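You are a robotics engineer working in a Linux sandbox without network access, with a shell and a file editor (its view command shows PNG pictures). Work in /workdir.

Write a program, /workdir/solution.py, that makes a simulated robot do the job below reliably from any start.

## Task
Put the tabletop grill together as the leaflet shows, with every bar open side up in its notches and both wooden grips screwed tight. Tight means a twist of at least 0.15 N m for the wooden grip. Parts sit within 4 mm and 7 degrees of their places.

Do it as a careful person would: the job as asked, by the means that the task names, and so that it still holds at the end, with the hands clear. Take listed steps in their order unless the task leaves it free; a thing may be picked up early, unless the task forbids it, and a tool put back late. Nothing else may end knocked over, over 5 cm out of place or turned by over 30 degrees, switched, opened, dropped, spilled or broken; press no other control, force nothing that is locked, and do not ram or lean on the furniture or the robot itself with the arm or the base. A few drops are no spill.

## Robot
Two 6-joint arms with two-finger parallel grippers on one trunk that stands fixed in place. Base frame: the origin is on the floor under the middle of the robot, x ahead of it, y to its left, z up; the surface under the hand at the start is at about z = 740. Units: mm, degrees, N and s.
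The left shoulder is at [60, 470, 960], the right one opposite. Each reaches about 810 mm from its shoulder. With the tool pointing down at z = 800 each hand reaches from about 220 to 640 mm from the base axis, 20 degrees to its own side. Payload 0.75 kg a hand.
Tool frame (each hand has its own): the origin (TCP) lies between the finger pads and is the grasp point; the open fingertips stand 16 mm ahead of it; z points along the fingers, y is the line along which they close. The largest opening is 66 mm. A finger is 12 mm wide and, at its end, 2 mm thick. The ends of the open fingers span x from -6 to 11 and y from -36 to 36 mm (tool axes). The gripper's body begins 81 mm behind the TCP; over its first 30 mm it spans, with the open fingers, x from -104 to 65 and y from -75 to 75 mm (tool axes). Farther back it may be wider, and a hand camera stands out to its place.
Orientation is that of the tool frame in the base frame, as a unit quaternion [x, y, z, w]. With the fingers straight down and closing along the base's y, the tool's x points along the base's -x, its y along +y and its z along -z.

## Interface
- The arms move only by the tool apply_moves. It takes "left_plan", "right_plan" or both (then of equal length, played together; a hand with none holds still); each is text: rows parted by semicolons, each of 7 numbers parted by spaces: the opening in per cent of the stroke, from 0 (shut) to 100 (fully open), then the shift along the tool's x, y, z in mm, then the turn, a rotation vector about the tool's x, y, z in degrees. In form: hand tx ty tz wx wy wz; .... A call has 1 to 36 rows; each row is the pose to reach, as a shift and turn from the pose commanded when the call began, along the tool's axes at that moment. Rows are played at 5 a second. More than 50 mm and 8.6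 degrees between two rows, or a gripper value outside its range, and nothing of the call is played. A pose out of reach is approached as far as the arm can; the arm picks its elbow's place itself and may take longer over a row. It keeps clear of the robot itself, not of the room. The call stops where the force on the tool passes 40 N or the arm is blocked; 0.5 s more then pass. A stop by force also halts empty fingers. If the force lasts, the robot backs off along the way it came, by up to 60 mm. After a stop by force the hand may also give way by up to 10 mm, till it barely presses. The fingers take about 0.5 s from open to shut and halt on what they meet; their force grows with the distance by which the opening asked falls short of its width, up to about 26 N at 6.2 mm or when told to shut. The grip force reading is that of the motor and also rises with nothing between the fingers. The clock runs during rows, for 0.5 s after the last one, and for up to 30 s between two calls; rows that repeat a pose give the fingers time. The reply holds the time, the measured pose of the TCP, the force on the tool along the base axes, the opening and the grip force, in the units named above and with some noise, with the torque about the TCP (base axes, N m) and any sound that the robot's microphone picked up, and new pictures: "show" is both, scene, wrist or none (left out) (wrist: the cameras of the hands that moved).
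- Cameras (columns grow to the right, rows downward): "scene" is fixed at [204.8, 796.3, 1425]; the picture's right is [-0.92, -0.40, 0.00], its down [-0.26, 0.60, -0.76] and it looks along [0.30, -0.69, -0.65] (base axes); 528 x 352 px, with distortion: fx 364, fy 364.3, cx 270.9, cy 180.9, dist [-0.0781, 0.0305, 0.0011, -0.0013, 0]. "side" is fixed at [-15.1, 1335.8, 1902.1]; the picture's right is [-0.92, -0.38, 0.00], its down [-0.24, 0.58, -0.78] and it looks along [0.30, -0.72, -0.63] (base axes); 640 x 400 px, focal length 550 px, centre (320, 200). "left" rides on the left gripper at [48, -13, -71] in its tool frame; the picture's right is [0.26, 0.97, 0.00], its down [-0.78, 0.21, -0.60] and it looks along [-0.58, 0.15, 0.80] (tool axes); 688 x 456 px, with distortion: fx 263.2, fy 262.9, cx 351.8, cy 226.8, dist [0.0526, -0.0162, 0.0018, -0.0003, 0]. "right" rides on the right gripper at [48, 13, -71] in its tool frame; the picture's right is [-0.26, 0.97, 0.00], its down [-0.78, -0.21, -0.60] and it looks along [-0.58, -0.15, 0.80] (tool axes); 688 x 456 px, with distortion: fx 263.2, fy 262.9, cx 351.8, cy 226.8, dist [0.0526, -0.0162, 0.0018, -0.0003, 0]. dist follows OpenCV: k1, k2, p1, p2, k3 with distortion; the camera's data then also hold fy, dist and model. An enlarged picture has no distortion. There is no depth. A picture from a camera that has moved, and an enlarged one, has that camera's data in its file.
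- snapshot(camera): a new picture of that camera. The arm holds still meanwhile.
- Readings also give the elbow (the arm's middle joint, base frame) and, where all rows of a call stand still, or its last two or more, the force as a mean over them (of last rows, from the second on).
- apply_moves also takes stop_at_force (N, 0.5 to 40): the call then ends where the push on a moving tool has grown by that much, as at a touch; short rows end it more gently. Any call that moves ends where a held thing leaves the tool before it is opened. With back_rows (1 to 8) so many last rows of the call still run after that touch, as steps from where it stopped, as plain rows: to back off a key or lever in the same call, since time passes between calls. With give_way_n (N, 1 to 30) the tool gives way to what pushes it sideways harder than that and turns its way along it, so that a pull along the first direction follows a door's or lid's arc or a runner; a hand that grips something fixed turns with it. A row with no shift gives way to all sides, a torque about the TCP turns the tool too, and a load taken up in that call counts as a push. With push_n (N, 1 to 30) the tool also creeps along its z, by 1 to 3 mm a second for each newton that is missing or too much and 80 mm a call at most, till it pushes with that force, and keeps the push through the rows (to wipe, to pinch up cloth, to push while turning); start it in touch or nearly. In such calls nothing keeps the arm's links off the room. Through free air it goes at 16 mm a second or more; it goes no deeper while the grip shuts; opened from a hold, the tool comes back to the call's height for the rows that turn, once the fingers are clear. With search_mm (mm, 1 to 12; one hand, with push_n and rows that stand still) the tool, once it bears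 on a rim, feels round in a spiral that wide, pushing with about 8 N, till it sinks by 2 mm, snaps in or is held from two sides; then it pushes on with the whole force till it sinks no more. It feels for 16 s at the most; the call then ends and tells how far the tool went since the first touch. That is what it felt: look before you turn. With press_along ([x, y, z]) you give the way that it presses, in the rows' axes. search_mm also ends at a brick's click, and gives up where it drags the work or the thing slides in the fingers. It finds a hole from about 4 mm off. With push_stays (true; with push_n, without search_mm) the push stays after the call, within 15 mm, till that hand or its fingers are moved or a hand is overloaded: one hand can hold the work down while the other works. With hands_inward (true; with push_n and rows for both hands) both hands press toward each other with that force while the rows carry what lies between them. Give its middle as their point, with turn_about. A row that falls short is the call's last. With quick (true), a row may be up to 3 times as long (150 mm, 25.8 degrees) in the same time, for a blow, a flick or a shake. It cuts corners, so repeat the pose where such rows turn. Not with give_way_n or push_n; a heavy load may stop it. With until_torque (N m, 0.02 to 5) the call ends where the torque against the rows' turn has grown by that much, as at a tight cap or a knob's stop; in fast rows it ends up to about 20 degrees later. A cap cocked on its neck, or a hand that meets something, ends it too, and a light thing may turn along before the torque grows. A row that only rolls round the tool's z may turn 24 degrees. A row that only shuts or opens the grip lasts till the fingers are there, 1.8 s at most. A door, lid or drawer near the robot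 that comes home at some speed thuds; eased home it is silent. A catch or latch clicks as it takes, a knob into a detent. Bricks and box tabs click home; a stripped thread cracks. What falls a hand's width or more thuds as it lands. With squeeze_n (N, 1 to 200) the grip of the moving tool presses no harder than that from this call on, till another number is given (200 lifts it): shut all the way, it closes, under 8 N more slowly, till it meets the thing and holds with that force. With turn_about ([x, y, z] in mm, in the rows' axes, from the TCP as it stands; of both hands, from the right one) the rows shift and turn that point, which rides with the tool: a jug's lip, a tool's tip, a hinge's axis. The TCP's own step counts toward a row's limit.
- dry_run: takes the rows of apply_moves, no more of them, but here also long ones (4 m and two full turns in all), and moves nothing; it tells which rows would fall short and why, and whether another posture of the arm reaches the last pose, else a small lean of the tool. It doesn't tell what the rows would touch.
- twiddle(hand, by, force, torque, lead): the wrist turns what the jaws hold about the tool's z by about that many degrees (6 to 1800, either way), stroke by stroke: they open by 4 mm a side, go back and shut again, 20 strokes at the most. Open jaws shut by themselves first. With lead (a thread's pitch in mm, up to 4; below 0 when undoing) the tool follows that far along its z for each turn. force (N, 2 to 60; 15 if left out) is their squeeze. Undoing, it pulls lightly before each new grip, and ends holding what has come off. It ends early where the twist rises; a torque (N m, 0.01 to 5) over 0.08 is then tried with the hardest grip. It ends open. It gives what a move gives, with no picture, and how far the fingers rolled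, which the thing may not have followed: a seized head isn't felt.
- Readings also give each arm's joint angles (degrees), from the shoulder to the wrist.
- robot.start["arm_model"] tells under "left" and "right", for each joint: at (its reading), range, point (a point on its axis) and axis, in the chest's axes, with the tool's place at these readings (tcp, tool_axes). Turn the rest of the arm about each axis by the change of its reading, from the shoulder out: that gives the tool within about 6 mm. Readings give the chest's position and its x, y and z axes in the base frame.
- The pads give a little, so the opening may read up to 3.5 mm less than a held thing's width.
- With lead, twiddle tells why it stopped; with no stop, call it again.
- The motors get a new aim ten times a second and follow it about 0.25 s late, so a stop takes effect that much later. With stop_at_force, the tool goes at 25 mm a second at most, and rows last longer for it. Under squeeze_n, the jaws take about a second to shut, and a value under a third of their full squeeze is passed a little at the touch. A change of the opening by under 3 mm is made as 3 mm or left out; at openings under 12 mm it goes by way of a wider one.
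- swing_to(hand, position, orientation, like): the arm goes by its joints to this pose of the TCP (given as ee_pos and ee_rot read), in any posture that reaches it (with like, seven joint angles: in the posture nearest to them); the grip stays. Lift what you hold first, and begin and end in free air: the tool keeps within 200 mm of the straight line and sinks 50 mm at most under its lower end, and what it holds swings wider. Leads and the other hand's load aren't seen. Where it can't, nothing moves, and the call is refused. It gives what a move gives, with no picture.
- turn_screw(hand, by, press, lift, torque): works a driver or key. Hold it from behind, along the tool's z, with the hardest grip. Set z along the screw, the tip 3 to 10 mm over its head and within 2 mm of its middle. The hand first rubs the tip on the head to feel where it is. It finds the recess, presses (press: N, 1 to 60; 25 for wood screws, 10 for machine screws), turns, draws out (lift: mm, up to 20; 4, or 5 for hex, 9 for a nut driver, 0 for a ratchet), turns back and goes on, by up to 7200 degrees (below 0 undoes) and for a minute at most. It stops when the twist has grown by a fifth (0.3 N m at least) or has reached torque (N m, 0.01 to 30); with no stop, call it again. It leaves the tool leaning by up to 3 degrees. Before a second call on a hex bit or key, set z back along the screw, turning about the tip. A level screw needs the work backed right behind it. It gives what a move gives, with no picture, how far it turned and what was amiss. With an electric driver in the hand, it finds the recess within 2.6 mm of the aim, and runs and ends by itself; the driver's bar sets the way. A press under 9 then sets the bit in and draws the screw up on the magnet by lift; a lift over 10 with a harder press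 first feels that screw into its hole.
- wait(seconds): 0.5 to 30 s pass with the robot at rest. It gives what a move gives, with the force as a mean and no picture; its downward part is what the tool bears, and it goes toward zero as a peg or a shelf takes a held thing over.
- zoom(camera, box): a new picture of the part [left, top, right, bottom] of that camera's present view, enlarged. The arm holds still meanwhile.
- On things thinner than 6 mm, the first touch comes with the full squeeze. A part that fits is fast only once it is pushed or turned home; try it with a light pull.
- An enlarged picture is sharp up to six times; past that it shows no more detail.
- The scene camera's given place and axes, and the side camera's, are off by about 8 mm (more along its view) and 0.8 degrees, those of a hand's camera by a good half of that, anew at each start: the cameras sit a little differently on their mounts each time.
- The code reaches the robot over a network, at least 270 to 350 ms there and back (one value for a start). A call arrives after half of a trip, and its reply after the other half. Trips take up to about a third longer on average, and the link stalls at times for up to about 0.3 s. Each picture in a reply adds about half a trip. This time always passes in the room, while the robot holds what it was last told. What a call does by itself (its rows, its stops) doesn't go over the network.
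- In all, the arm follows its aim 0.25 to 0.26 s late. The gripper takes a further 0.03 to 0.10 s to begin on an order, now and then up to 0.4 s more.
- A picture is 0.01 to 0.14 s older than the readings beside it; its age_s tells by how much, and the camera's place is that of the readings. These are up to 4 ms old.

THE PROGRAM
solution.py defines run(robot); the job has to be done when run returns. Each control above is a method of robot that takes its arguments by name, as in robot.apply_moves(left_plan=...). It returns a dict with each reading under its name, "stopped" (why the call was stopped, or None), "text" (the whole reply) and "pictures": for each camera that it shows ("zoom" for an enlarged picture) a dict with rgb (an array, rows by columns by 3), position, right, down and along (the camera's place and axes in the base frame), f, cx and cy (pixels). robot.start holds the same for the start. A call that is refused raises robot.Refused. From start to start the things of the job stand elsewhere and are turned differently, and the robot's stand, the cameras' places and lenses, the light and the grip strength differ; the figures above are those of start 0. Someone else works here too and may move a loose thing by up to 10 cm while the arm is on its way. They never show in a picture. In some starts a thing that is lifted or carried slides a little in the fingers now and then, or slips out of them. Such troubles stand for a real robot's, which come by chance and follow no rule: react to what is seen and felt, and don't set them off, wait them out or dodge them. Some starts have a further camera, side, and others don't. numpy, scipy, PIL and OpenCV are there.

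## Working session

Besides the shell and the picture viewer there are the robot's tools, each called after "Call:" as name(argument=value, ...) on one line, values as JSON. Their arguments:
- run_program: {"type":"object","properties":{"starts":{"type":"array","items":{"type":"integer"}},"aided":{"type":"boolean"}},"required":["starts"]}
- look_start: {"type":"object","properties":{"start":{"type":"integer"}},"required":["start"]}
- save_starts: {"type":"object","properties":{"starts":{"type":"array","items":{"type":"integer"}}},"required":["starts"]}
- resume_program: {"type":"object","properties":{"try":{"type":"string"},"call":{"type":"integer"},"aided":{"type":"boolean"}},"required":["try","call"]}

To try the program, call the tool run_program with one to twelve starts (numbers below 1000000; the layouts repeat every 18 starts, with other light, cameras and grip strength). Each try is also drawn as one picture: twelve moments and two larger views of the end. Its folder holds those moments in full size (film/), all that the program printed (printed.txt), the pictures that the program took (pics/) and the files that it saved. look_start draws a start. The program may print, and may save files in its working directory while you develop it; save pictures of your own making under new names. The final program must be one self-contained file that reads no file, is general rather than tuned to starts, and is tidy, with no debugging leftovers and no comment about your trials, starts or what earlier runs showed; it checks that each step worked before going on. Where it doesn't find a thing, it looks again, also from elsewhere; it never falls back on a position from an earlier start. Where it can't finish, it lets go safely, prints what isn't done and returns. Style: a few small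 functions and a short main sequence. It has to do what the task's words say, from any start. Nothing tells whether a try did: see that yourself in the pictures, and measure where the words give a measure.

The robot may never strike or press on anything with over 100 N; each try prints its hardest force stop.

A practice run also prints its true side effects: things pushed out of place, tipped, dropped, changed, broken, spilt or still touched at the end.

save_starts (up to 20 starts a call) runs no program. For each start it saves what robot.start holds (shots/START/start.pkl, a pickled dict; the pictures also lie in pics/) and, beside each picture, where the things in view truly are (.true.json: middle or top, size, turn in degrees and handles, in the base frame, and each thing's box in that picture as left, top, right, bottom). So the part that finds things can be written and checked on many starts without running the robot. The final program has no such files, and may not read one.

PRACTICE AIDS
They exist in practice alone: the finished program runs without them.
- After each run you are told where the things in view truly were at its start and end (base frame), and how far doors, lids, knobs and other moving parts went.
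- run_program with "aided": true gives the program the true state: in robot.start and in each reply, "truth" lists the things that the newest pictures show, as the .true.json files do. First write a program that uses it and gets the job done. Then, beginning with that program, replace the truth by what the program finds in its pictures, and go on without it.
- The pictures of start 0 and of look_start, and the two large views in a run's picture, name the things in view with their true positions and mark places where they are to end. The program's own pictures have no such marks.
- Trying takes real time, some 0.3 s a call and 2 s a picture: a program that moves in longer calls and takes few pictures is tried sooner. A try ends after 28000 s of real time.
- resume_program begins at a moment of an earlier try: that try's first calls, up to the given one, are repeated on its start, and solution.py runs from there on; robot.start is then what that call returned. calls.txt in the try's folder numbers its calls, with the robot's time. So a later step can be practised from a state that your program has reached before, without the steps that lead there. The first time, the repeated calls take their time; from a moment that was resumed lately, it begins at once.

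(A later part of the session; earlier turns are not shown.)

```bash
cd /workdir && dev/lg.sh 037_start179 635 697 260 | grep -av "nudge\|    move\|route"; ls runs/037_start179/v06[4-9]*.jpg; sed -n '/^BAR\b\|^BAR =/,+3p' src/b_shapes.py; grep -n "def channel" -A14 src/b_shapes.py
```

```text
[ 635  1262]   see 633 left f275 firebox0:326/0.76/0.3 board1:45/0.56/0.1 rack2:96/0.53/0.2 pan3:274/0.76/0.1 gutter5:108/0.98/0.1 bearer6:175/0.77/0.1 bearer7:122/0.56/0.2 bar8:329/0.70/0.4 bar10:114/0.66/0.4 bar11:313/0.80/0.3 bar12:193/0.85/0.1 bar13:231/0.
[ 635  1262]   see 635 right f702 firebox0:282/0.71/0.1 pan3!:145/0.26/0.1 cup4:35/0.85/0.1 gutter5:256/0.80/0.2 bearer6:144/0.67/0.1 bearer7:112/0.78/0.2 bar8:225/0.96/0.2 bar10:305/0.77/0.2 bar11:213/0.97/0.1 bar12:468/0.75/0.1 bar13:104/0.85/0.0 bar14:370/0
[ 635  1262]   hunt bar9 2 c=[358.7 139.4 846.1] yaw=-4.6 tilt=0.4 seat3 [-0.34 -0.03  0.07  0.09 -0.01 -0.49]
[ 635  1262] relocated bar9 c=[358.7 139.4 846.1] yaw=-4.6 tilt=0.4 seat3 [-0.34 -0.03  0.07  0.09 -0.01 -0.49]
[ 635  1262] PUT bar9 c=[358.7 139.4 846.1] yaw=-4.6 tilt=0.4 seat3 [-0.34 -0.03  0.07  0.09 -0.01 -0.49]
[ 635  1262] pick bar8 c=[404.8 450.6 759.9] yaw=12.7 tilt=0.5
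[ 638  1271]   see 638 left f275 firebox0:33/0.67/0.2 rack2:94/0.99/0.4 bar8:376/0.90/0.5 bar11:283/0.70/0.7 bar13:202/0.81/0.2 grip15:38/0.72/0.2
[ 647  1282] picked w 15.5 [ 0.    1.18  0.   -0.1   0.   -1.16]
[ 647  1282] lower bar8
[ 648  1286] STOPPED apply_moves stopped in row 11 (left hand): the held thing left the tool; the commanded pose is now the measured one
[ 648  1286]   text apply_moves ['stopped in row 11 (left hand): the held thing left the tool; the commanded pose is now the measured one']
[ 648  1286] TROUBLE stopped in row 11 (left hand): the held thing left the tool; the commanded pose is now the measured one
[ 655  1302] FIND bar8 (np.float64(417.6024354648644), np.float64(392.61491057543816))
[ 658  1305]   see 658 left f469 firebox0:430/0.84/0.9 rack2:252/0.86/0.7 pan3:254/0.88/0.3 gutter5:58/0.84/0.1 bearer6:119/0.83/0.1 bearer7:112/0.80/0.1 bar9:100/0.98/0.5 bar11:399/0.67/0.2 bar13:395/0.71/0.4 grip15:95/0.92/0.2
[ 658  1305]   hunt bar8 8 c=[405.2 450.1 761.1] yaw=13.5 tilt=1.2
[ 658  1305] pick bar8 c=[405.2 450.1 761.1] yaw=13.5 tilt=1.2
[ 661  1313]   see 661 left f275 rack2:86/0.97/0.2 bar8:328/0.66/1.3 bar11:247/0.70/0.1 bar13:151/0.83/0.2 grip15:70/0.73/0.3
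[ 667  1322] picked w 16.8 [ 0.    0.35  0.    0.58  0.   -0.99]
[ 667  1322] lower bar8
[ 671  1331]   see 671 left f275 firebox0:51/0.96/0.4 rack2:102/0.76/0.5 pan3:151/0.72/0.2 bearer6:38/0.98/0.2 bar8:225/0.67/1.8 bar9:95/0.84/0.1 bar10!:61/0.54/0.5 bar11:153/0.88/0.4 bar12:101/0.64/0.4 bar13:362/0.82/0.5 bar14:96/0.75/0.2
[ 671  1331]     held bar8 [-0.08 -0.78 -0.05  2.14 -0.61 -2.13] c=[358.2 168.  869.3] yaw=-4.4 tilt=1.1 seat2 [-0.02 -1.07  0.23 -2.52 -1.55 22.61] sd [0.71 1.31 0.28 2.23 0.28 1.21]
[ 675  1341]   see 675 right f627 firebox0:115/0.72/0.2 rack2:106/0.87/0.4 pan3:130/0.90/0.1 gutter5:103/0.77/0.1 bearer6:85/0.88/0.1 bearer7:36/0.92/0.1 bar8!:409/0.52/2.2 bar9:465/0.67/0.7 bar10!:86/0.48/0.3 bar11:114/0.98/0.0 bar12:227/0.70/0.3 bar13:112/0.
[ 675  1341]     held bar8 [-0.08 -0.78 -0.05  2.14 -0.6  -2.13] c=[357.6 168.9 867. ] yaw=-4.5 tilt=1.0 seat2 [ 0.22 -0.91  0.17 -3.27 -0.63 20.4 ] sd [0.71 1.31 0.28 2.23 0.28 1.21]
[ 675  1341]   see 671 left f275 bar8:219/0.71/2.3
[ 675  1341]     held bar8 [-0.23 -0.79 -0.1   4.27 -0.83 -2.8 ] c=[355.4 168.9 867.7] yaw=-4.4 tilt=1.0 seat2 [ 0.36 -0.92  0.23 -5.4  -0.82 21.06] sd [1.01 1.46 0.28 2.87 0.28 1.28]
[ 675  1341]   see 675 right f627 bar8!:410/0.52/2.6
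[ 675  1341]     held bar8 [-0.23 -0.79 -0.1   4.27 -0.83 -2.8 ] c=[355.4 168.9 867.7] yaw=-4.4 tilt=1.0 seat2 [ 0.36 -0.92  0.23 -5.4  -0.82 21.06] sd [1.01 1.46 0.28 2.87 0.28 1.28]
[ 678  1347]   see 678 right f599 firebox0:152/0.62/0.3 rack2:122/0.81/0.3 pan3:78/0.85/0.1 gutter5:123/0.95/0.1 bearer6:59/0.84/0.1 bearer7:33/0.87/0.1 bar8:416/0.61/3.8 bar9:404/0.88/0.6 bar11:163/0.99/0.1 bar12:226/0.97/0.1 bar13:65/1.00/0.0 bar14:493/0.76/
[ 678  1347]     held bar8 [-0.91 -0.12 -0.2   1.03 -1.   -4.42] c=[358.  168.8 869. ] yaw=-4.3 tilt=1.1 seat2 [ 1.06 -0.19  0.32 -2.95 -0.62 22.39] sd [0.65 0.21 0.26 0.49 0.24 0.41]
[ 678  1347] insert bar8 c=[358.  168.8 869. ] yaw=-4.3 tilt=1.1 seat2 [ 1.06 -0.19  0.32 -2.95 -0.62 22.39]
[ 690  1360] inserted 2.2 bar8 [ 0.3   0.07  0.12 -0.62  1.48  2.17]
[ 690  1360] let_go c=[360.5 170.8 848.8] yaw=-4.5 tilt=0.3 seat2 [ 0.3   0.07  0.12 -0.62  1.48  2.17]
[ 697  1369]   see 695 left f275 firebox0:221/0.87/0.2 board1:37/0.70/0.1 rack2:141/0.68/0.3 pan3:215/0.68/0.3 bearer6:54/0.99/0.2 bearer7:151/0.63/0.1 bar9:247/0.67/0.3 bar10:117/0.66/0.0 bar11!:353/0.44/0.5 bar12:117/0.75/0.1 bar13:324/0.93/0.1 bar14:144/0.8
[ 697  1369]   see 697 right f617 firebox0:244/0.66/0.2 rack2:162/0.78/0.2 pan3!:74/0.34/0.1 gutter5:192/0.78/0.1 bearer6:94/0.61/0.1 bearer7:91/0.68/0.1 bar9:474/0.94/0.4 bar11:240/0.99/0.1 bar12:193/0.99/0.1 bar13:201/0.87/0.1 bar14:495/0.80/0.7
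[ 697  1369]   hunt bar8 2 c=[361.2 172.6 847.4] yaw=-5.0 tilt=0.5 seat2 [ 0.41 -0.35 -0.37  0.01  3.49  0.75]
[ 697  1369] relocated bar8 c=[361.2 172.6 847.4] yaw=-5.0 tilt=0.5 seat2 [ 0.41 -0.35 -0.37  0.01  3.49  0.75]
[ 697  1369] PUT bar8 c=[361.2 172.6 847.4] yaw=-5.0 tilt=0.5 seat2 [ 0.41 -0.35 -0.37  0.01  3.49  0.75]
[ 697  1369] pick bar11 c=[411.5 421.  760.3] yaw=12.9 tilt=0.1
runs/037_start179/v0658.jpg
runs/037_start179/v0661.jpg
runs/037_start179/v0671.jpg
runs/037_start179/v0675.jpg
runs/037_start179/v0678.jpg
runs/037_start179/v0695.jpg
runs/037_start179/v0697.jpg
```

```bash
cd /workdir && python3 dev/mont.py 2 1.0 runs/037_start179/v0658.jpg runs/037_start179/v0661.jpg runs/037_start179/v0678.jpg runs/037_start179/v0697.jpg; ls runs/037_start179/pics | sed -n '1,3p;$p'; grep -n "BAR" -B1 -A3 src/b_shapes.py | head -60; sed -n 75,279p src/f_search.py
```

```text
000_left.json
000_left.png
000_right.json
957_zoom.png
158-
159:FIREBOX, BEARER, BAR, BOARD, RACK = firebox_shape(), bearer_shape(), bar_shape(), board_shape(), rack_shape()
160-PAN = Shape(tray(85, 37.5, (0, 2), 19.5, 2) + [block((-18.5, 18.5), (-2.8, 2.8), (2, 37.5))], spacing=3)
161-GUTTER = Shape(tray(105, 11, (0, 1.6), 16.5, 1.6), [circle(0, 0, 1.6, 3.7, 40)], 3)
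162-CUP = Shape([lathe(0, 0, [(14.5, 0), (16.3, 0.8), (17, 2.5), (17, 34)])], [circle(0, 0, 34, 14.3)], 2)
    edges = [edges_of(world, view, thing, *but) for thing in world.known(*but)]
    points = [np.zeros((0, 3))] + [points + step * along for points, along in edges for step in (-1.5, 0, 1.5)]
    return view.picture.without(view.picture.project(np.concatenate(points)))


def borrows(world, thing, views):
    """Whether most of the edges that speak for a thing belong to other things."""
    rates = np.zeros(2)
    for view in views:
        points, along = edges_of(world, view, thing)
        for k, picture in enumerate((view.picture, unexplained(world, view, thing)) if len(points) else ()):
            rates[k] += picture.rate(picture.project(points)[None], picture.normals(points, along)[None], 1)[0]
    return rates[1] < 0.45 * rates[0]


def promise(picture, kind, poses):
    """How much the colour inside a thing at each pose suits it, that round it does not, and edges run along a long part."""
    middle, half = kind.core.mean(0), np.ptp(kind.core, axis=0) / 2 + 12 + kind.shape.radius / 6
    rim, core = middle + half * np.delete(block((-1, 0, 1), (-1, 0, 1), [0]), 4, 0), carry(poses, kind.core)
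    contrast = picture.tint(core, kind.tint) - 0.5 * picture.tint(carry(poses, rim), kind.tint)
    if not kind.grasps or kind.spins is ALL_ROUND:
        return contrast
    return contrast + 2 * picture.rate(picture.project(core), picture.normals(core, poses[:, None, :3, 0]), 7)


def starting_poses(world, view, kind, relief, area):
    """Resting poses within an area (x, y, radius) at which the picture looks roughly like a kind of thing."""
    picture, back, middle, radius = view.picture, inv(camera_of(view)), kind.core.mean(0), kind.shape.radius
    x, y = grid(*(c + np.arange(-area[2], area[2], 3 + radius / 40) for c in area[:2]))
    spots = np.column_stack([x, y, middle[2] - relief.room(np.column_stack([x, y, 0 * x])[:, None])])[(x > 185) & (x < 850)]
    probes = [[0, 0, 0]] if radius < 150 else circle(0, 0, 0, 20, 6)
    spots = spots[picture.tint(carry(back, spots[:, None] + probes), kind.tint) > (0.05 if radius < 150 else -0.3)]
    spots = spots[unhidden(picture, carry(back, spots), world.screens(view))]
    if kind.grasps:
        spots = spots[(spots[:, 0] > world.table[:, 0].min() - 10) & (Relief(world.barriers).room(spots[:, None]) > 0)]
    yaws = np.arange(0, 360, max(3.6, 400 / radius))
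    turns = np.concatenate([turn("z", yaws[yaws < 360 / (len(kind.spins) if stance[2, 2] > 0.9 else 1)]) @ stance
                            for stance in kind.stances]) @ shift(*-middle)
    poses = [turns[:0]]
    for level in (spots[:, 2] < TABLE + middle[2] + 20, spots[:, 2] >= TABLE + middle[2] + 20):
        if level.any():
            tints = np.array([promise(picture, kind, back @ shift(*spots[level].T) @ T) for T in turns])
            j, i = np.unravel_index(np.argsort(-(tints + 0.2 * RANDOM.random(tints.shape)).ravel())[:3000], tints.shape)
            poses.append(shift(*spots[level][i].T) @ turns[j])
    return np.concatenate(poses)


def guesses(world, view, kind, area):
    """A few unlike resting poses that suit the picture's colours and unexplained edges best."""
    picture, back, shape = unexplained(world, view), inv(camera_of(view)), kind.shape
    relief = relief_of(world.known() if kind.grasps else [])
    poses, found = starting_poses(world, view._replace(picture=picture), kind, relief, area), []
    scale = picture.focal[0] / norm(carry(back, np.array([[*area[:2], TABLE]])))
    for size in (3, 2, 1, 1) if len(poses) else ():
        poses = np.concatenate([settled_in_sight(relief, shape, some, inv(back)[:3, 3]) for some in batches(poses)])
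        scores = np.concatenate([edge_scores(picture, shape, some, np.ceil(size * scale * 2.5) / 2) for some in batches(back @ poses)])
        found = distinct(poses, scores * (1 + picture.tint(carry(back @ poses, kind.core), kind.tint)), shape, 8 * size, 12 / size)
        pivots = np.repeat([pose @ shift(*shape.middle) for _, pose in found], 60, 0)
        steps = RANDOM.normal(size=(4, len(pivots))) * size * (np.arange(len(pivots)) % 60 > 0)
        places = shift(*pivots[:, :3, 3].T)
        poses = shift(*steps[:2] * 0.7) @ places @ turn("z", steps[2] * 50 / shape.radius) @ inv(places) @ pivots
        poses = poses @ shift(steps[3] * shape.high[0] / 25) @ shift(*-shape.middle)
    return found[:3]


def distinct(poses, scores, shape, count, apart):
    """The best poses with their scores, leaving out those close to a better one."""
    ends = carry(poses, np.array([shape.middle, shape.high]))
    scores, found = scores.copy(), []
    while len(found) < count and scores.max() > -9:
        best = scores.argmax()
        found.append((scores[best], poses[best]))
        scores[norm(ends - ends[best], axis=2).max(1) < apart] = -9
    return found


def shows_much(world, view, thing):
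    pose = world.relative(view, thing)[0]
    return norm(pose[:3, 3]) < FAR and len(edges_of(world, view, thing)[0]) > 0.35 * len(thing.shape.seen_from(inv(pose)[:3, 3]))


def confirm(world, thing, pose, spread, views, needed):
    """Places a thing and refines its pose in the views; returns the evidence for it, if so many of them bear it out.
    Close views count most. A pose that is unusual, or in the air, counts less."""
    world.put(thing, pose, spread)
    marks, kind = [], thing.kind
    for view in views:
        fit = shows_much(world, view, thing) and world.fit(view, thing, SLACK)
        if fit:
            tint = view.picture.tint(carry(fit.pose, kind.core)[None], kind.tint)[0]
            marks.append((fit.count, fit.quality, tint, view.picture.focal[0] / norm(fit.pose[:3, 3])))
            if fit.quality > 0.8 * kind.least:
                world.learn(view, thing, fit)
    count, quality, tint, scale = np.reshape(marks, (-1, 4)).T
    if (quality > kind.least).sum() < needed or tint.mean() < 0 or count @ (quality - kind.least) < 0 or overlaps(world, thing):
        return 0
    evidence = (count * scale / scale.mean()) @ (quality - 0.8 * kind.least)
    points = carry(thing.pose, thing.shape.skin)
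    if kind.grasps and (points[:, 2].min() < TABLE - 8 or borrows(world, thing, views)):
        return 0
    if not kind.grasps or spread is SEATED:
        return evidence
    floats = relief_of(world.known(thing)).room(points, 2) > 3
    return evidence * 0.9 ** sum([spread is ANYHOW, pose[2, 2] < 0.8, floats, floats])


def overlaps(world, thing):
    """Whether a thing would take the room of another of its own sort, part or board. The pan has room for others."""
    points = carry(thing.pose, thing.shape.skin[::10])
    for other in world.known(thing):
        own = carry(inv(other.where()), points)
        alike = bool(other.kind.grasps) == bool(thing.kind.grasps) and other.kind is not COAL_PAN
        if alike and ((own > other.shape.low) & (own < other.shape.high)).all(1).mean() > 0.15:
            return True
    return False


def hunt(world, thing, trials, views, needed=1, least=0):
    """Settles on the best of the trials, each a pose, its spread and the view to begin with. True if one suits."""
    thing.pose = None
    before = world.save()
    best = (least, before)
    for pose, spread, first in trials:
        evidence = confirm(world, thing, pose, spread, [first] + [view for view in views if view is not first], needed)
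        if evidence > best[0]:
            best = (evidence, world.save())
        world.restore(before)
    world.restore(best[1])
    return thing.pose is not None


def lies_flat(relief, shape, poses):
    """Whether all that is under a shape is level with its underside."""
    points = carry(poses, shape.skin[::1 + len(shape.skin) // 60])
    points[..., 2] = points[..., 2].min(-1, keepdims=True)
    return abs(relief.room(points[..., None, :])).max(-1) < 1.5


def leeway(relief, kind, pose):
    """How far the true pose may be from a guess at which a thing rests."""
    return LEVEL if not kind.grasps else FLAT if lies_flat(relief, kind.shape, pose) else ANYHOW


def trials_in(world, views, kind, area):
    relief = relief_of(world.known())
    found = [(score, pose, view) for view in views for score, pose in guesses(world, view, kind, area)]
    found.sort(key=lambda guess: -guess[0])
    return [(pose, leeway(relief, kind, pose), view) for score, pose, view in found
            if score > (0.6 if kind.grasps else 0.35) * found[0][0]]


def leaning(world, views, kind, area):
    """Trials for a long part, which may lean on anything: lines in space along which all views show unexplained edges,
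    refined by a random search."""
    if len(views) < 2 or not kind.grasps or kind.shape.high[0] < 86:
        return []
    shape, relief, count = kind.shape, obstacles(world), 600 * area[2] + 30000
    eyes = [(unexplained(world, view), inv(camera_of(view))) for view in views]
    scales = [picture.focal[0] / norm(carry(back, np.array([[*area[:2], TABLE + 50]]))) for picture, back in eyes]
    x, y = (RANDOM.uniform(c - area[2], c + area[2], count) for c in area[:2])
    poses = shift(x, y, TABLE + RANDOM.uniform(2, 125, count)) @ turn("z", RANDOM.uniform(0, 180, count))
    poses = poses @ turn("y", RANDOM.normal(0, 9, count))
    axis = carry(poses, block(np.linspace(-0.95, 0.95, 12) * shape.high[0], [0], [0]))
    rests = (x > world.table[:, 0].min() + 10) & (relief.room(axis) > 0) & (relief.room(axis, 10) < 20)
    poses, scores = poses[rests], 1
    for (picture, back), scale in zip(eyes, scales):
        points = carry(back, axis[rests])
        normals = picture.normals(points, (back @ poses)[:, None, :3, 0])
        scores = scores * (0.02 + picture.rate(picture.project(points), normals, np.ceil(6 * scale)).clip(0))
    found = distinct(poses, scores, shape, 100, 35)
    for size in (3, 2.5, 2, 1.6, 1.3, 1, 0.8, 0.6):
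        poses = np.repeat([pose for _, pose in found], 3000 // len(found), 0)
        poses = poses @ frame(RANDOM.normal(size=(len(poses), 6)) * size * (3 * size ** 2 + 3, 1.2, 1.2, 8, 1.6, 1.6))
        rates = [edge_scores(picture, shape, back @ poses @ shift(*-shape.middle), np.ceil(size * scale * 2.5) / 2)
                 for (picture, back), scale in zip(eyes, scales)]
        found = distinct(poses, np.prod(np.clip(rates, 0.02, 1), 0), shape, 5 * size ** 2 + 8, 40)
    return [(pose @ shift(*-shape.middle), ANYHOW, views[-1]) for _, pose in found]


def best_fit(world, view, thing):
    """A known thing's fit in a view. A board that a wide view shows much better some way off has been pushed there."""
    fit = norm(world.relative(view, thing)[0][:3, 3]) < FAR and world.fit(view, thing, SLACK)
    wide = view.picture.focal[0] < 1.3 * view.arm.sample.focal[0]
    if fit and wide and not thing.kind.grasps and fit.count > 120 and fit.quality < 0.65:
        pushed = world.fit(view, thing, LEVEL)
        if pushed and pushed.count > 120 and pushed.quality > max(0.62, fit.quality + 0.17):
            world.loosen(thing, LEVEL)
            return pushed
    return fit


def observe(world, view, things=None):
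    """Refines the known things that a view shows, and returns those that it bears out."""
    matched = []
    for thing in things or world.known():
        fit = best_fit(world, view, thing)
        if fit and fit.count > 25 and fit.quality > thing.kind.least:
            world.learn(view, thing, fit, (2, 2, 2, 3, 3, 2) if thing.kind.grasps else (0, 0, 1, 3, 3, 0))
            matched.append(thing)
            thing.misses = 0
        elif fit and fit.count > 60 and shows_much(world, view, thing):
            thing.misses += 1
    return matched
```

View /workdir/pics/m.png

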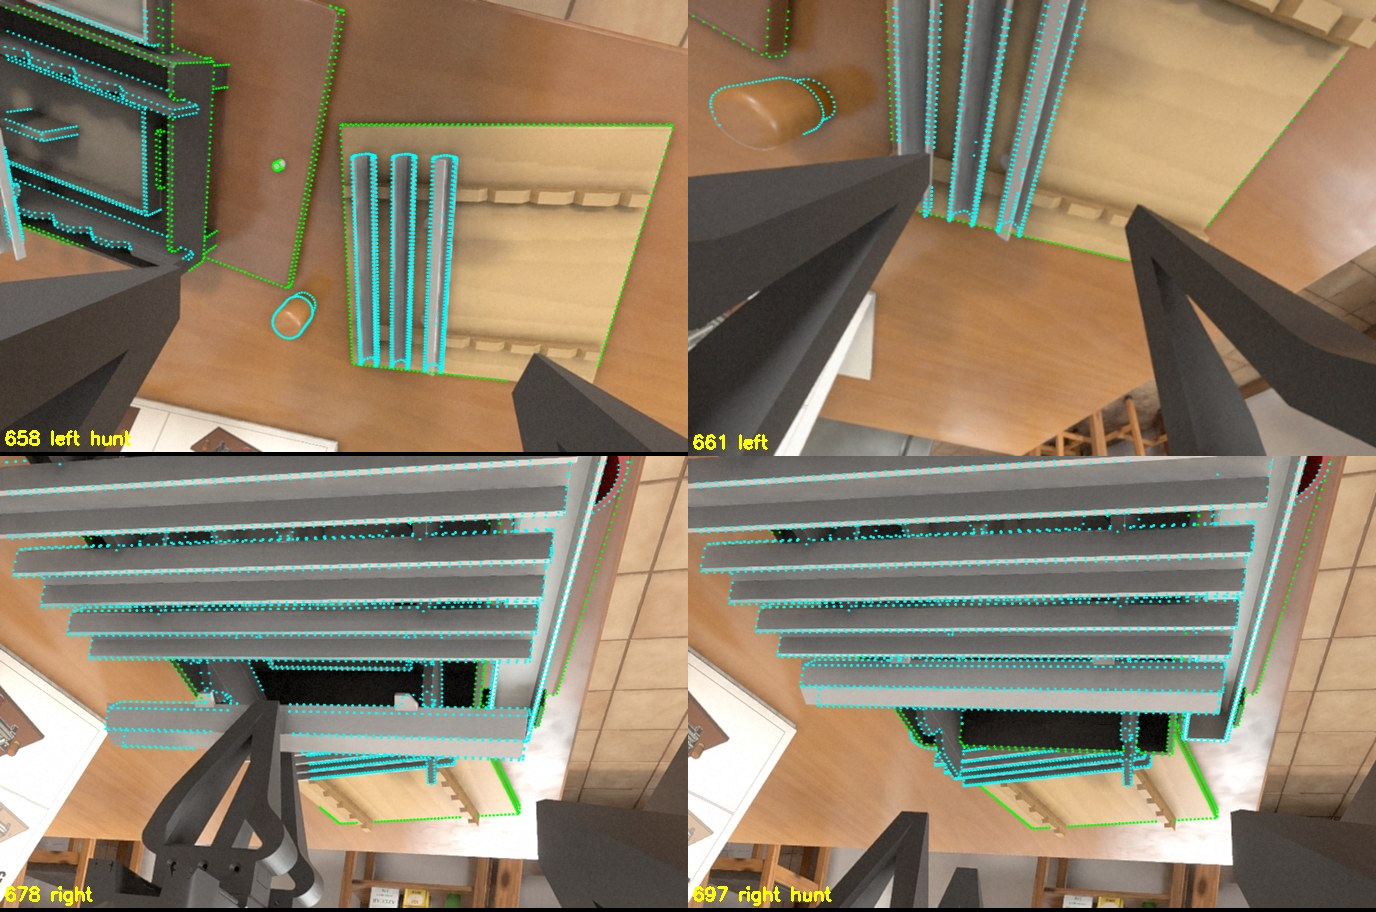

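```bash
cd /workdir && cat dev/mkresume.py dev/common.py; head -c 1500 dev/rp.py; echo; grep -n "def bar_shape" -A12 src/b_shapes.py; cat src/c_vision.py
```

```text
# mkresume.py RUN call: writes dev/resume.py, which takes up the job with the state that the log had at that call
import re,sys
L=open(f'/workdir/runs/{sys.argv[1]}/log.txt').read().splitlines(); n=int(sys.argv[2]); S={}; tight=set(); last=None
for l in L:
    m=re.match(r'\[\s*(\d+)\s+\d+\] (FOUND|relocated|PUT|pick|VERIFY|verified True|SCREWED True|DRAGGED)\s*(?:[a-z]+(\d+))?(?: ?c=\[(.*?)\] yaw=(\S+) tilt=(\S+))?',l)
    if not m or int(m[1])>n: continue
    if m[3]: last=int(m[3])
    if m[2]=='SCREWED True': tight.add(last)
    if m[4]: S[last]=([float(v) for v in m[4].split()],float(m[5]),float(m[6]) if m[2]!='pick' else 99)
E={a:[float(v) for v in next(m[1] for l in L for m in [re.search(r'\] '+a+r' \[(.*)\]',l)] if m).split()] for a in('left','right')}
edge=float(next(l for l in L if '] edge ' in l).split()[-1])
open('/workdir/dev/resume.py','w').write(f'''

def _run(robot):
    start = dict(robot.wait(seconds=0.5)); start["pictures"] = {{a: robot.snapshot(camera=a)["pictures"][a] for a in ("left", "right")}}
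    arms = [Arm(name, start) for name in ("left", "right")]
    kinds = [BOX, PARTS_BOARD._replace(shape=BOARD, tint=ANY_COLOUR), BAR_RACK._replace(shape=RACK, tint=ANY_COLOUR)] + [kind for kind in LEAFLET_ORDER for _ in kind.seats]
    w = World(robot, arms, [Thing(kind) for kind in kinds]); STATE["world"] = w; STATE["t"] = 0; LIMIT[0] = start["time"] + 1200
    for a in arms:
        a.errors = np.array({E}[a.name]); w.doubt[a.slot, a.slot] = a.first_doubt() * 0.03
    for i, (c, yaw, tilt) in {S}.items():
        t = w.things[i]; t.last = tuple(c[:2]); t.tight = i in {sorted(tight)}
        if tilt < 10: w.put(t, shift(*c) @ turn("z", yaw) @ shift(*-t.shape.middle), SEATED if t.kind.grasps else (.02, .02, .5, 2, 2, .05))
    c = np.concatenate([carry(b.pose, b.shape.corners)[:, :2] for b in w.things[:3]]); w.table = np.concatenate([c, c * (0, 1) + ({edge}, 0)]); w.barriers = leaflet_room(w.box)
    for a in arms: swing(w, a, HOME)
    inspect(w)
    for stage in range(len(LEAFLET_ORDER)):
        if missing(w, LEAFLET_ORDER[:stage + 1]): assemble(w, LEAFLET_ORDER[:stage + 1])
    retire(w)
''')
import pickle,glob,json,sys,time,os
def load_src(names): exec(compile(''.join(open(glob.glob(f'/workdir/src/{n}_*.py')[0]).read() for n in names),'src','exec'),globals())
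def dsurvey(s):
    f=glob.glob(f'/workdir/runs/*_start{s}/survey.pkl')[0]; L=pickle.load(open(f,'rb'))
    for e in L: e[1]['rgb']=cv2.imdecode(e[1]['rgb'],1)
    return L
def truths(s):
    seen={}
    for f in glob.glob(f'/workdir/shots/{s%18}/pics/*.true.json'):
        for t in json.load(open(f))['things']: seen[(t['name'],tuple(t['centre']))]=t
    return [seen[k] for k in sorted(seen)]
def campose(p):
    T=shift(*p['position']); T[:3,:3]=Rotation.from_matrix(np.column_stack([p['right'],p['down'],p['along']])).as_matrix(); return T
def overlay(pic,items,gain=1.5,text=''):
    im=np.ascontiguousarray((255*(pic.rgb/255.)**(1/gain)).astype(np.uint8))
    for k,(sh,M,scr) in enumerate(items):
        for u in pic.project(carry(M,sh.points[visible(pic,sh,M,scr)])): cv2.circle(im,tuple(np.round(u*16).astype(int)),12,[(0,255,0),(0,255,255),(255,0,255)][k%3],-1,cv2.LINE_AA,4)
    cv2.putText(im,text,(4,im.shape[0]-8),0,.6,(255,255,0),2)
    return im
def montage(ims,cols=2,sc=1,path='/workdir/pics/m.png'):
    ims=[cv2.resize(i,None,fx=sc,fy=sc,interpolation=cv2.INTER_AREA if sc<1 else cv2.INTER_CUBIC) for i in ims]
    H=max(i.shape[0] for i in ims);W=max(i.shape[1] for i in ims); m=np.zeros((H*((len(ims)+cols-1)//cols),W*cols,3),np.uint8)
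    for k,i in enumerate(ims): m[k//cols*H:,k%cols*W:][:i.shape[0],:i.shape[1]]=i
    cv2.imwrite(path,m[...,::-1])
STARTS=[0,1,2,3,4,5,6,7,8,9,10,13,14,15,16,17]
os.system('rm -f /workdir/pics/m.png')
# offline replay of the pictures of a run, with poses from its log
import re
def parse(run):
    d=f'/workdir/runs/{run}/'; s=int(run.split('start')[1])
    calls=[int(l.split()[0]) for l in open(d+'calls.txt') if l.split()[-1] in('snapshot','zoom')]
    files=[f for f in sorted(glob.glob(d+'pics/*.json'),key=lambda f:int(f.split('/')[-1].split('_')[0])) if not f.split('/')[-1].startswith('000') and 'true' not in f]
    assert len(calls)==len(files),(len(calls),len(files))
    L=open(d+'log.txt').read().splitlines()
    who={int(m[1]):m[2] for l in L for m in [re.search(r'see (\d+) (\w+)',l)] if m}
    start=pickle.load(open(f'/workdir/shots/{s}/start.pkl','rb'))
    arms=[Arm(n,start) for n in('left','right')]
    kinds=[BOX,PARTS_BOARD,BAR_RACK]+[k for k in LEAFLET_ORDER for _ in k.seats]
    w=World(None,arms,[Thing(k) for k in kinds]); w.board.kind=PARTS_BOARD._replace(shape=BOARD,tint=ANY_COLOUR); w.rack.kind=BAR_RACK._replace(shape=RACK,tint=ANY_COLOUR)
    def view(n):
        f=files[calls.index(n)]; data=json.load(open(f)); data['rgb']=cv2.imread(f[:-4]+'png')[...,::-1].copy()
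        a=arms[(who.get(n) or f.split('_')[-1][:-5])=='right']
        v=View(Picture(data,a.cast),a,inverse(a.side,shift(*-a.bias)@a.given_tool(data)),66); v.picture.n=n; return v
    def state(n):
        for a in arms:
            a.q=HOME.copy(); a.errors=np.array(next(m[1] for l in L for m in [re.search(r'\] '+a.name+r' \[(.*)\]',l)] if m).split(),float)
            w.doubt[a.slot,a.slot]=
123:def bar_shape():
124-    flank, wall = [(0, 0), (8, 8), (6.7, 8.5), (0, 1.8)], [(8, 8), (8, 17.5), (6.7, 17.5), (6.7, 8.5)]
125-    lugs = mirrored([prism([(38.3, 1), (47, 1), (47, -1), (44, -4.3), (38.3, -4.3)], (-1.2, 1.2), 1)], 0)
126-    return Shape(mirrored([prism(flank, (-88, 88), 0), prism(wall, (-88, 88), 0)], 1) + lugs, spacing=3)
127-
128-
129-def board_shape():
130-    holders = [block((68, 92), (y + 2.9 * s, y + 8.6 * s), (8, 19.5)) for y in (56, 94) for s in (1, -1)]
131-    pegs = [lathe(125, y, [(2.3, 8), (2.3, 16)], 12) for y in (-35, -85)]
132-    return Shape([block((-160, 160), (-112.5, 112.5), (0, 8))] + mirrored(holders, 0) + pegs, outlined=1)
133-
134-
135-def rack_shape():
# ---------------------------------------------------------------- pictures

class Picture:
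    """A hand camera's picture without distortion or colour cast. Poses given to it are in the camera's axes."""

    def __init__(self, data, cast=0):
        rgb, size = data["rgb"], data["rgb"].shape[1::-1]
        lens = np.array([[data["f"], 0, data["cx"]], [0, data.get("fy", data["f"]), data["cy"]], [0, 0, 1]])
        if "dist" in data:
            straight = cv2.getOptimalNewCameraMatrix(lens, np.array(data["dist"]), size, 0)[0]
            rgb, lens = cv2.undistort(rgb, lens, np.array(data["dist"]), None, straight), straight
        self.rgb, self.size, self.focal, self.centre = rgb, np.array(size), lens.diagonal()[:2], lens[:2, 2]
        self.log, self.blind = cv2.GaussianBlur(np.log(rgb.astype(np.float32) + 20) - cast, (0, 0), 0.8), 0

    def project(self, points):
        return self.focal * points[..., :2] / np.maximum(points[..., 2:], 1) + self.centre

    def shows(self, points, border=4):
        pixels = self.project(points)
        return (points[..., 2] > 20) & (pixels > border).all(-1) & (pixels < self.size - 1 - border).all(-1)

    def at(self, image, pixels, border=cv2.BORDER_CONSTANT):
        """Reads an image at a table of pixels."""
        parts = np.array_split(pixels.astype(np.float32), 1 + len(pixels) // 30000)
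        return np.concatenate([cv2.remap(image, part, None, cv2.INTER_LINEAR, borderMode=border) for part in parts])

    def normals(self, points, along):
        tangent = unit(self.project(points + 0.1 * along) - self.project(points))
        return tangent[..., ::-1] * (-1, 1)

    @functools.lru_cache(24)
    def field(self, blur):
        """How clearly an edge runs through each pixel, as a vector at twice the angle of its normal."""
        if blur:
            return cv2.GaussianBlur(self.field(0), (0, 0), blur)
        gx, gy = (cv2.Sobel(self.log, cv2.CV_32F, *order) / 4 for order in ((1, 0), (0, 1)))
        doubled = np.dstack([(gx * gx - gy * gy).sum(2), (2 * gx * gy).sum(2)]) * (1 - self.blind)
        return unit(doubled) * np.clip((np.sqrt(norm(doubled, axis=2, keepdims=True)) - 0.03) / 0.2, 0, 1)

    def without(self, pixels):
        """A copy that is blind to the edges at these pixels."""
        picture, mask = copy.copy(self), np.zeros(self.size[::-1], np.uint8)
        mask[tuple(np.round(pixels).astype(int).clip(0, self.size - 1).T[::-1])] = 1
        picture.blind = cv2.dilate(mask, np.ones((5, 5), np.uint8))[..., None]
        return picture

    def rate(self, pixels, normals, blur):
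        """For each row of pixels, how well the picture's edges agree with the given normals."""
        doubled = np.stack([normals[..., 0] ** 2 - normals[..., 1] ** 2, 2 * normals.prod(-1)], -1)
        return (self.at(self.field(blur), pixels) * doubled.astype(np.float32)).sum(-1).mean(-1)

    def tint(self, points, weights):
        """How well the colours at each row of points suit a thing, from -1 to 1."""
        colours = self.at(self.log, self.project(points))
        return (np.clip(colours @ weights[:3] + weights[3], -1, 1) * self.shows(points)).mean(-1)

    def nearest_edges(self, pixels, normals, reach):
        """How far along its normal each pixel's nearest edge lies, and how clear it is (0 to 1)."""
        steps = np.arange(-reach - 2, reach + 3)
        across = pixels[:, None] + normals[:, None] * steps[:, None]
        profile = np.mean([self.at(self.log, across + t * normals[:, None, ::-1] * (1, -1), cv2.BORDER_REPLICATE)
                           for t in (-3, -1.5, 0, 1.5, 3)], 0)
        slope = norm(profile[:, 2:] - profile[:, :-2], axis=2)
        peaks = (slope[:, 1:-1] >= slope[:, :-2]) & (slope[:, 1:-1] > slope[:, 2:])
        best = (np.minimum(slope[:, 1:-1], 0.3) * peaks * np.exp(-2 * (steps[2:-2] / reach) ** 2)).argmax(1)
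        rows = np.arange(len(best))
        a, b, c = (slope[rows, best + k] for k in range(3))
        offset = steps[2:-2][best] + np.clip(0.5 * (a - c) / (a - 2 * b + c - 1e-9), -0.5, 0.5)
        return offset, np.clip((b - 0.025) / 0.1, 0, 1) * peaks[rows, best]

    def slopes(self, pose, points):
        """How the pixels of a shape's points move with a small step of the shape."""
        moved = carry(pose @ frame(1e-3 * np.eye(6)), points)
        return np.moveaxis(self.project(moved) - self.project(carry(pose, points)), 0, -1) * 1e3


def unhidden(picture, points, screens):
    """Indices of the points that the picture shows; screens are (shape, pose, margin) that may hide them."""
    shown = np.flatnonzero(picture.shows(points))
    for screen, place, margin in screens:
        own, eye = carry(inv(place), points[shown]), inv(place)[:3, 3]
        near = np.flatnonzero(norm(np.cross(unit(own - eye), screen.middle - eye), axis=1) < screen.radius + margin)
        if len(near):
            shown = np.delete(shown, near[screen.hides(own[near], eye, margin)])
    return shown


def visible(picture, shape, pose, screens):
    shown = shape.seen_from(inv(pose)[:3, 3])
    return shown[unhidden(picture, carry(pose, shape.points[shown]), screens)]


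def sweep(picture, shape, shown, pose, doubt):
    """Tries many poses drawn with the covariance doubt, then ever closer round the best ones."""
    shown = shown[:160]
    points, root = carry(pose, shape.points[shown]), np.linalg.cholesky(doubt)
    pixels, normals = picture.project(points), picture.normals(points, shape.along[shown] @ pose[:3, :3].T)
    moves = (picture.slopes(pose, shape.points[shown]) @ root).astype(np.float32)
    spread = np.sqrt((moves ** 2).sum((1, 2)).mean())
    draws, scale = np.zeros((1, 6)), 1.3
    while scale * spread > 0.5:
        blur = np.clip(np.round(scale * spread / 3) / 2, 0.5, 4)
        children = np.repeat(draws, (int(min(3000, 300 * spread)) if len(draws) == 1 else 750) // len(draws), 0)
        draws = np.concatenate([draws, children + scale * RANDOM.normal(size=children.shape)])
        shifted = pixels + (draws.astype(np.float32) @ moves.reshape(-1, 6).T).reshape(len(draws), -1, 2)
        score = picture.rate(shifted, normals, blur)
        score -= 0.006 * abs(score.max()) * (draws ** 2).sum(1)
        draws, scale = draws[np.argsort(-score)[:25]], scale * 0.45
    return pose @ frame(root @ draws[0]), norm(moves @ draws[0], axis=1).mean()


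def align(picture, shape, pose, doubt, screens=()):
    """Fits a shape's edges near a pose; None where too little of it shows."""
    start, prior, moved = pose, inv(doubt), np.inf
    for share in (1, 0.15, 0):
        if moved > 2:
            shown = visible(picture, shape, pose, screens)
        if len(shown) < 12:
            return None
        if share and moved > 8:
            pose, moved = sweep(picture, shape, shown, pose, share * doubt)
    for reach in (4, 3, 3):
        points = carry(pose, shape.points[shown])
        normals = picture.normals(points, shape.along[shown] @ pose[:3, :3].T)
        offset, clarity = picture.nearest_edges(picture.project(points), normals, reach)
        J = np.einsum("ni,nij->nj", normals, picture.slopes(pose, shape.points[shown]))
        scale = picture.focal[0] / points[:, 2]
        trust, step = clarity * np.minimum(1, 0.6 * scale) / (6 + scale ** 2), np.zeros(6)
        for _ in range(3):
            weight = trust / (1 + ((offset - J @ step) / (0.4 * reach)) ** 2) ** 2
            information, pull = J.T @ (J * weight[:, None]), J.T @ (weight * offset)
            step = solve(information + prior, pull - prior @ step_of(inv(start) @ pose))
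        pose = pose @ frame(step)
    met = clarity * (abs(offset - J @ step) < 1 + 0.15 * scale)
    return Fit(pose, met.mean(), len(shown), information, pull - information @ step)
```

```bash
cd /workdir && tail -c +1500 dev/rp.py; echo; sed -n 1,70p src/b_shapes.py; cat runs/037_start179/pics/$(ls runs/037_start179/pics | grep json | sed -n 20p); ls shots | tr '\n' ' '
```

```text
=a.first_doubt()*0.03
        for t in w.things: t.pose=None
        for l in L:
            m=re.match(r'\[\s*(\d+)\s+\d+\] (FOUND|relocated|PUT|pick) [a-z]+(\d+) c=\[(.*?)\] yaw=(\S+) tilt=(\S+)',l)
            if m and (int(m[1])<n or m[2]=='FOUND'):
                t=w.things[int(m[3])]
                if float(m[6])<10 and m[2]!='pick':
                    w.put(t,shift(*map(float,m[4].split()))@turn('z',float(m[5]))@shift(*-t.shape.middle),(.02,.02,.5,2,2,.05) if not t.kind.grasps else SEATED)
                else: t.pose=None
        w.table=np.concatenate([carry(b.pose,b.shape.corners)[:,:2] for b in w.things[:3] if b.pose is not None]); w.barriers=leaflet_room(w.box); w.table=np.concatenate([w.table,w.table*(0,1)+(float(next(l for l in L if '] edge ' in l).split()[-1]),0)])
        return w
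    return calls,view,state

# ---------------------------------------------------------------- shapes

def block(xs, ys, zs):
    return np.column_stack(grid(xs, ys, zs)).astype(float)


def prism(outline, ends, axis):
    return np.concatenate([np.insert(np.array(outline, float), axis, end, 1) for end in ends])


def circle(x, y, z, radius, count=24):
    a = np.linspace(0, 2 * np.pi, count + 1)
    return np.column_stack([x + radius * np.cos(a), y + radius * np.sin(a), np.full(count + 1, z)])


def lathe(x, y, profile, count=24):
    return np.concatenate([circle(x, y, z, radius, count)[1:] for radius, z in profile])


def mirrored(solids, axis):
    return solids + [s * np.where(np.arange(3) == axis, -1, 1) for s in solids]


def skin(solids, spacing):
    """Points spread over the edges and faces of convex solids."""
    points = []
    for solid in solids:
        for triangle in solid[ConvexHull(solid).simplices]:
            n = int(norm(triangle - np.roll(triangle, 1, 0), axis=1).max() / spacing * 1.5) + 1
            points.append(np.array([(i, j, n - i - j) for i in range(n + 1) for j in range(n + 1 - i)]) @ triangle / n)
    corners = np.concatenate(solids)
    points = np.concatenate(points)
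    return np.concatenate([corners, points[np.unique(np.round(points / spacing), axis=0, return_index=True)[1]]])


def facets(corners):
    """The planes of a convex solid, and its edges as rows of two ends and two normals."""
    hull = ConvexHull(corners)
    normals, edges = hull.equations[:, :3], []
    for i, k in np.ndindex(hull.neighbors.shape):
        j = hull.neighbors[i, k]
        if i < j and normals[i] @ normals[j] < 0.9999:
            edges.append([*corners[np.delete(hull.simplices[i], k)], normals[i], normals[j]])
    return np.unique(hull.equations.round(5) + 0.0, axis=0), edges


class Shape:
    """A union of convex solids with sample points on its edges and drawn lines, those of rare directions first."""

    def __init__(self, solids, lines=(), spacing=4.0, outlined=None):
        self.solids, self.lines = solids, list(lines)
        planes, edges = zip(*map(facets, solids))
        self.planes, self.firsts = np.concatenate(planes), np.cumsum([0] + [len(p) for p in planes[:-1]])
        self.corners = np.concatenate(solids)
        self.low, self.high = self.corners.min(0), self.corners.max(0)
        self.middle, self.radius = (self.low + self.high) / 2, norm(self.high - self.low) / 2
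        drawn = [[a, b, np.zeros(3), np.zeros(3)] for line in lines for a, b in zip(line, line[1:])]
        edges = np.array(sum(edges[:outlined], drawn))
        counts = np.maximum(1, np.round(norm(edges[:, 1] - edges[:, 0], axis=1) / spacing)).astype(int)
        a, b, n1, n2 = np.repeat(edges, counts, 0).transpose(1, 0, 2)
        points = a + (b - a) * np.concatenate([(np.arange(n) + 0.5) / n for n in counts])[:, None]
        along, smooth = unit(b - a), (n1 * n2).sum(1) > 0.8
        buried = np.mean([self.distance(points + 0.3 * (np.cos(t) * n1 + np.sin(t) * np.cross(along, n1))) < 0
                          for t in (np.arange(16) + 0.5) * np.pi / 8], 0)
        keep = np.flatnonzero((buried < np.where(smooth, 0.55, 0.43)) | ~n1.any(1))
        common = (along[keep] @ (along[keep].T @ along[keep]) * along[keep]).sum(1)
        keep = keep[np.argsort(RANDOM.random(len(keep)) * common ** 0.7)]
        self.points, self.along, self.n1, self.n2, self.smooth = (v[keep] for v in (points, along, n1, n2, smooth))

{"position": [574.7, -410.4, 899.4], "right": [0.2462, -0.6942, -0.6764], "down": [-0.7875, -0.5501, 0.2778], "along": [-0.5648, 0.4643, -0.6822], "f": 621.0, "cx": 297.9, "cy": 444.5, "age_s": 0.094}0 1 10 108 11 111 112 114 115 117 12 122 123 13 14 15 16 17 19 2 21 27 3 30 34 36 38 39 4 40 41 42 43 44 46 49 5 50 51 53 54 57 6 60 63 64 68 69 7 71 72 73 75 77 8 81 82 85 87 9 
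```

Call:
save_starts(starts=[179,163,164,170,173,175,177,178,183,187,190,194,162,166,168])

```text
shots/179: start.pkl, pics/000_scene.true.json, pics/000_right.true.json, pics/000_left.true.json, pics/000_side.true.json
shots/163: start.pkl, pics/000_scene.true.json, pics/000_right.true.json, pics/000_left.true.json, pics/000_side.true.json
shots/164: start.pkl, pics/000_scene.true.json, pics/000_right.true.json, pics/000_left.true.json, pics/000_side.true.json
shots/170: start.pkl, pics/000_scene.true.json, pics/000_right.true.json, pics/000_left.true.json, pics/000_side.true.json
shots/173: start.pkl, pics/000_scene.true.json, pics/000_right.true.json, pics/000_left.true.json, pics/000_side.true.json
shots/175: start.pkl, pics/000_scene.true.json, pics/000_right.true.json, pics/000_left.true.json, pics/000_side.true.json
shots/177: start.pkl, pics/000_scene.true.json, pics/000_right.true.json, pics/000_left.true.json, pics/000_side.true.json
shots/178: start.pkl, pics/000_scene.true.json, pics/000_right.true.json, pics/000_left.true.json, pics/000_side.true.json
shots/183: start.pkl, pics/000_scene.true.json, pics/000_right.true.json, pics/000_left.true.json, pics/000_side.true.json
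shots/187: start.pkl, pics/000_scene.true.json, pics/000_right.true.json, pics/000_left.true.json, pics/000_side.true.json
shots/190: start.pkl, pics/000_scene.true.json, pics/000_right.true.json, pics/000_left.true.json, pics/000_side.true.json
shots/194: start.pkl, pics/000_scene.true.json, pics/000_right.true.json, pics/000_left.true.json, pics/000_side.true.json
shots/162: start.pkl, pics/000_scene.true.json, pics/000_right.true.json, pics/000_left.true.json, pics/000_side.true.json
shots/166: start.pkl, pics/000_scene.true.json, pics/000_right.true.json, pics/000_left.true.json, pics/000_side.true.json
shots/168: start.pkl, pics/000_scene.true.json, pics/000_right.true.json, pics/000_left.true.json, pics/000_side.true.json
```

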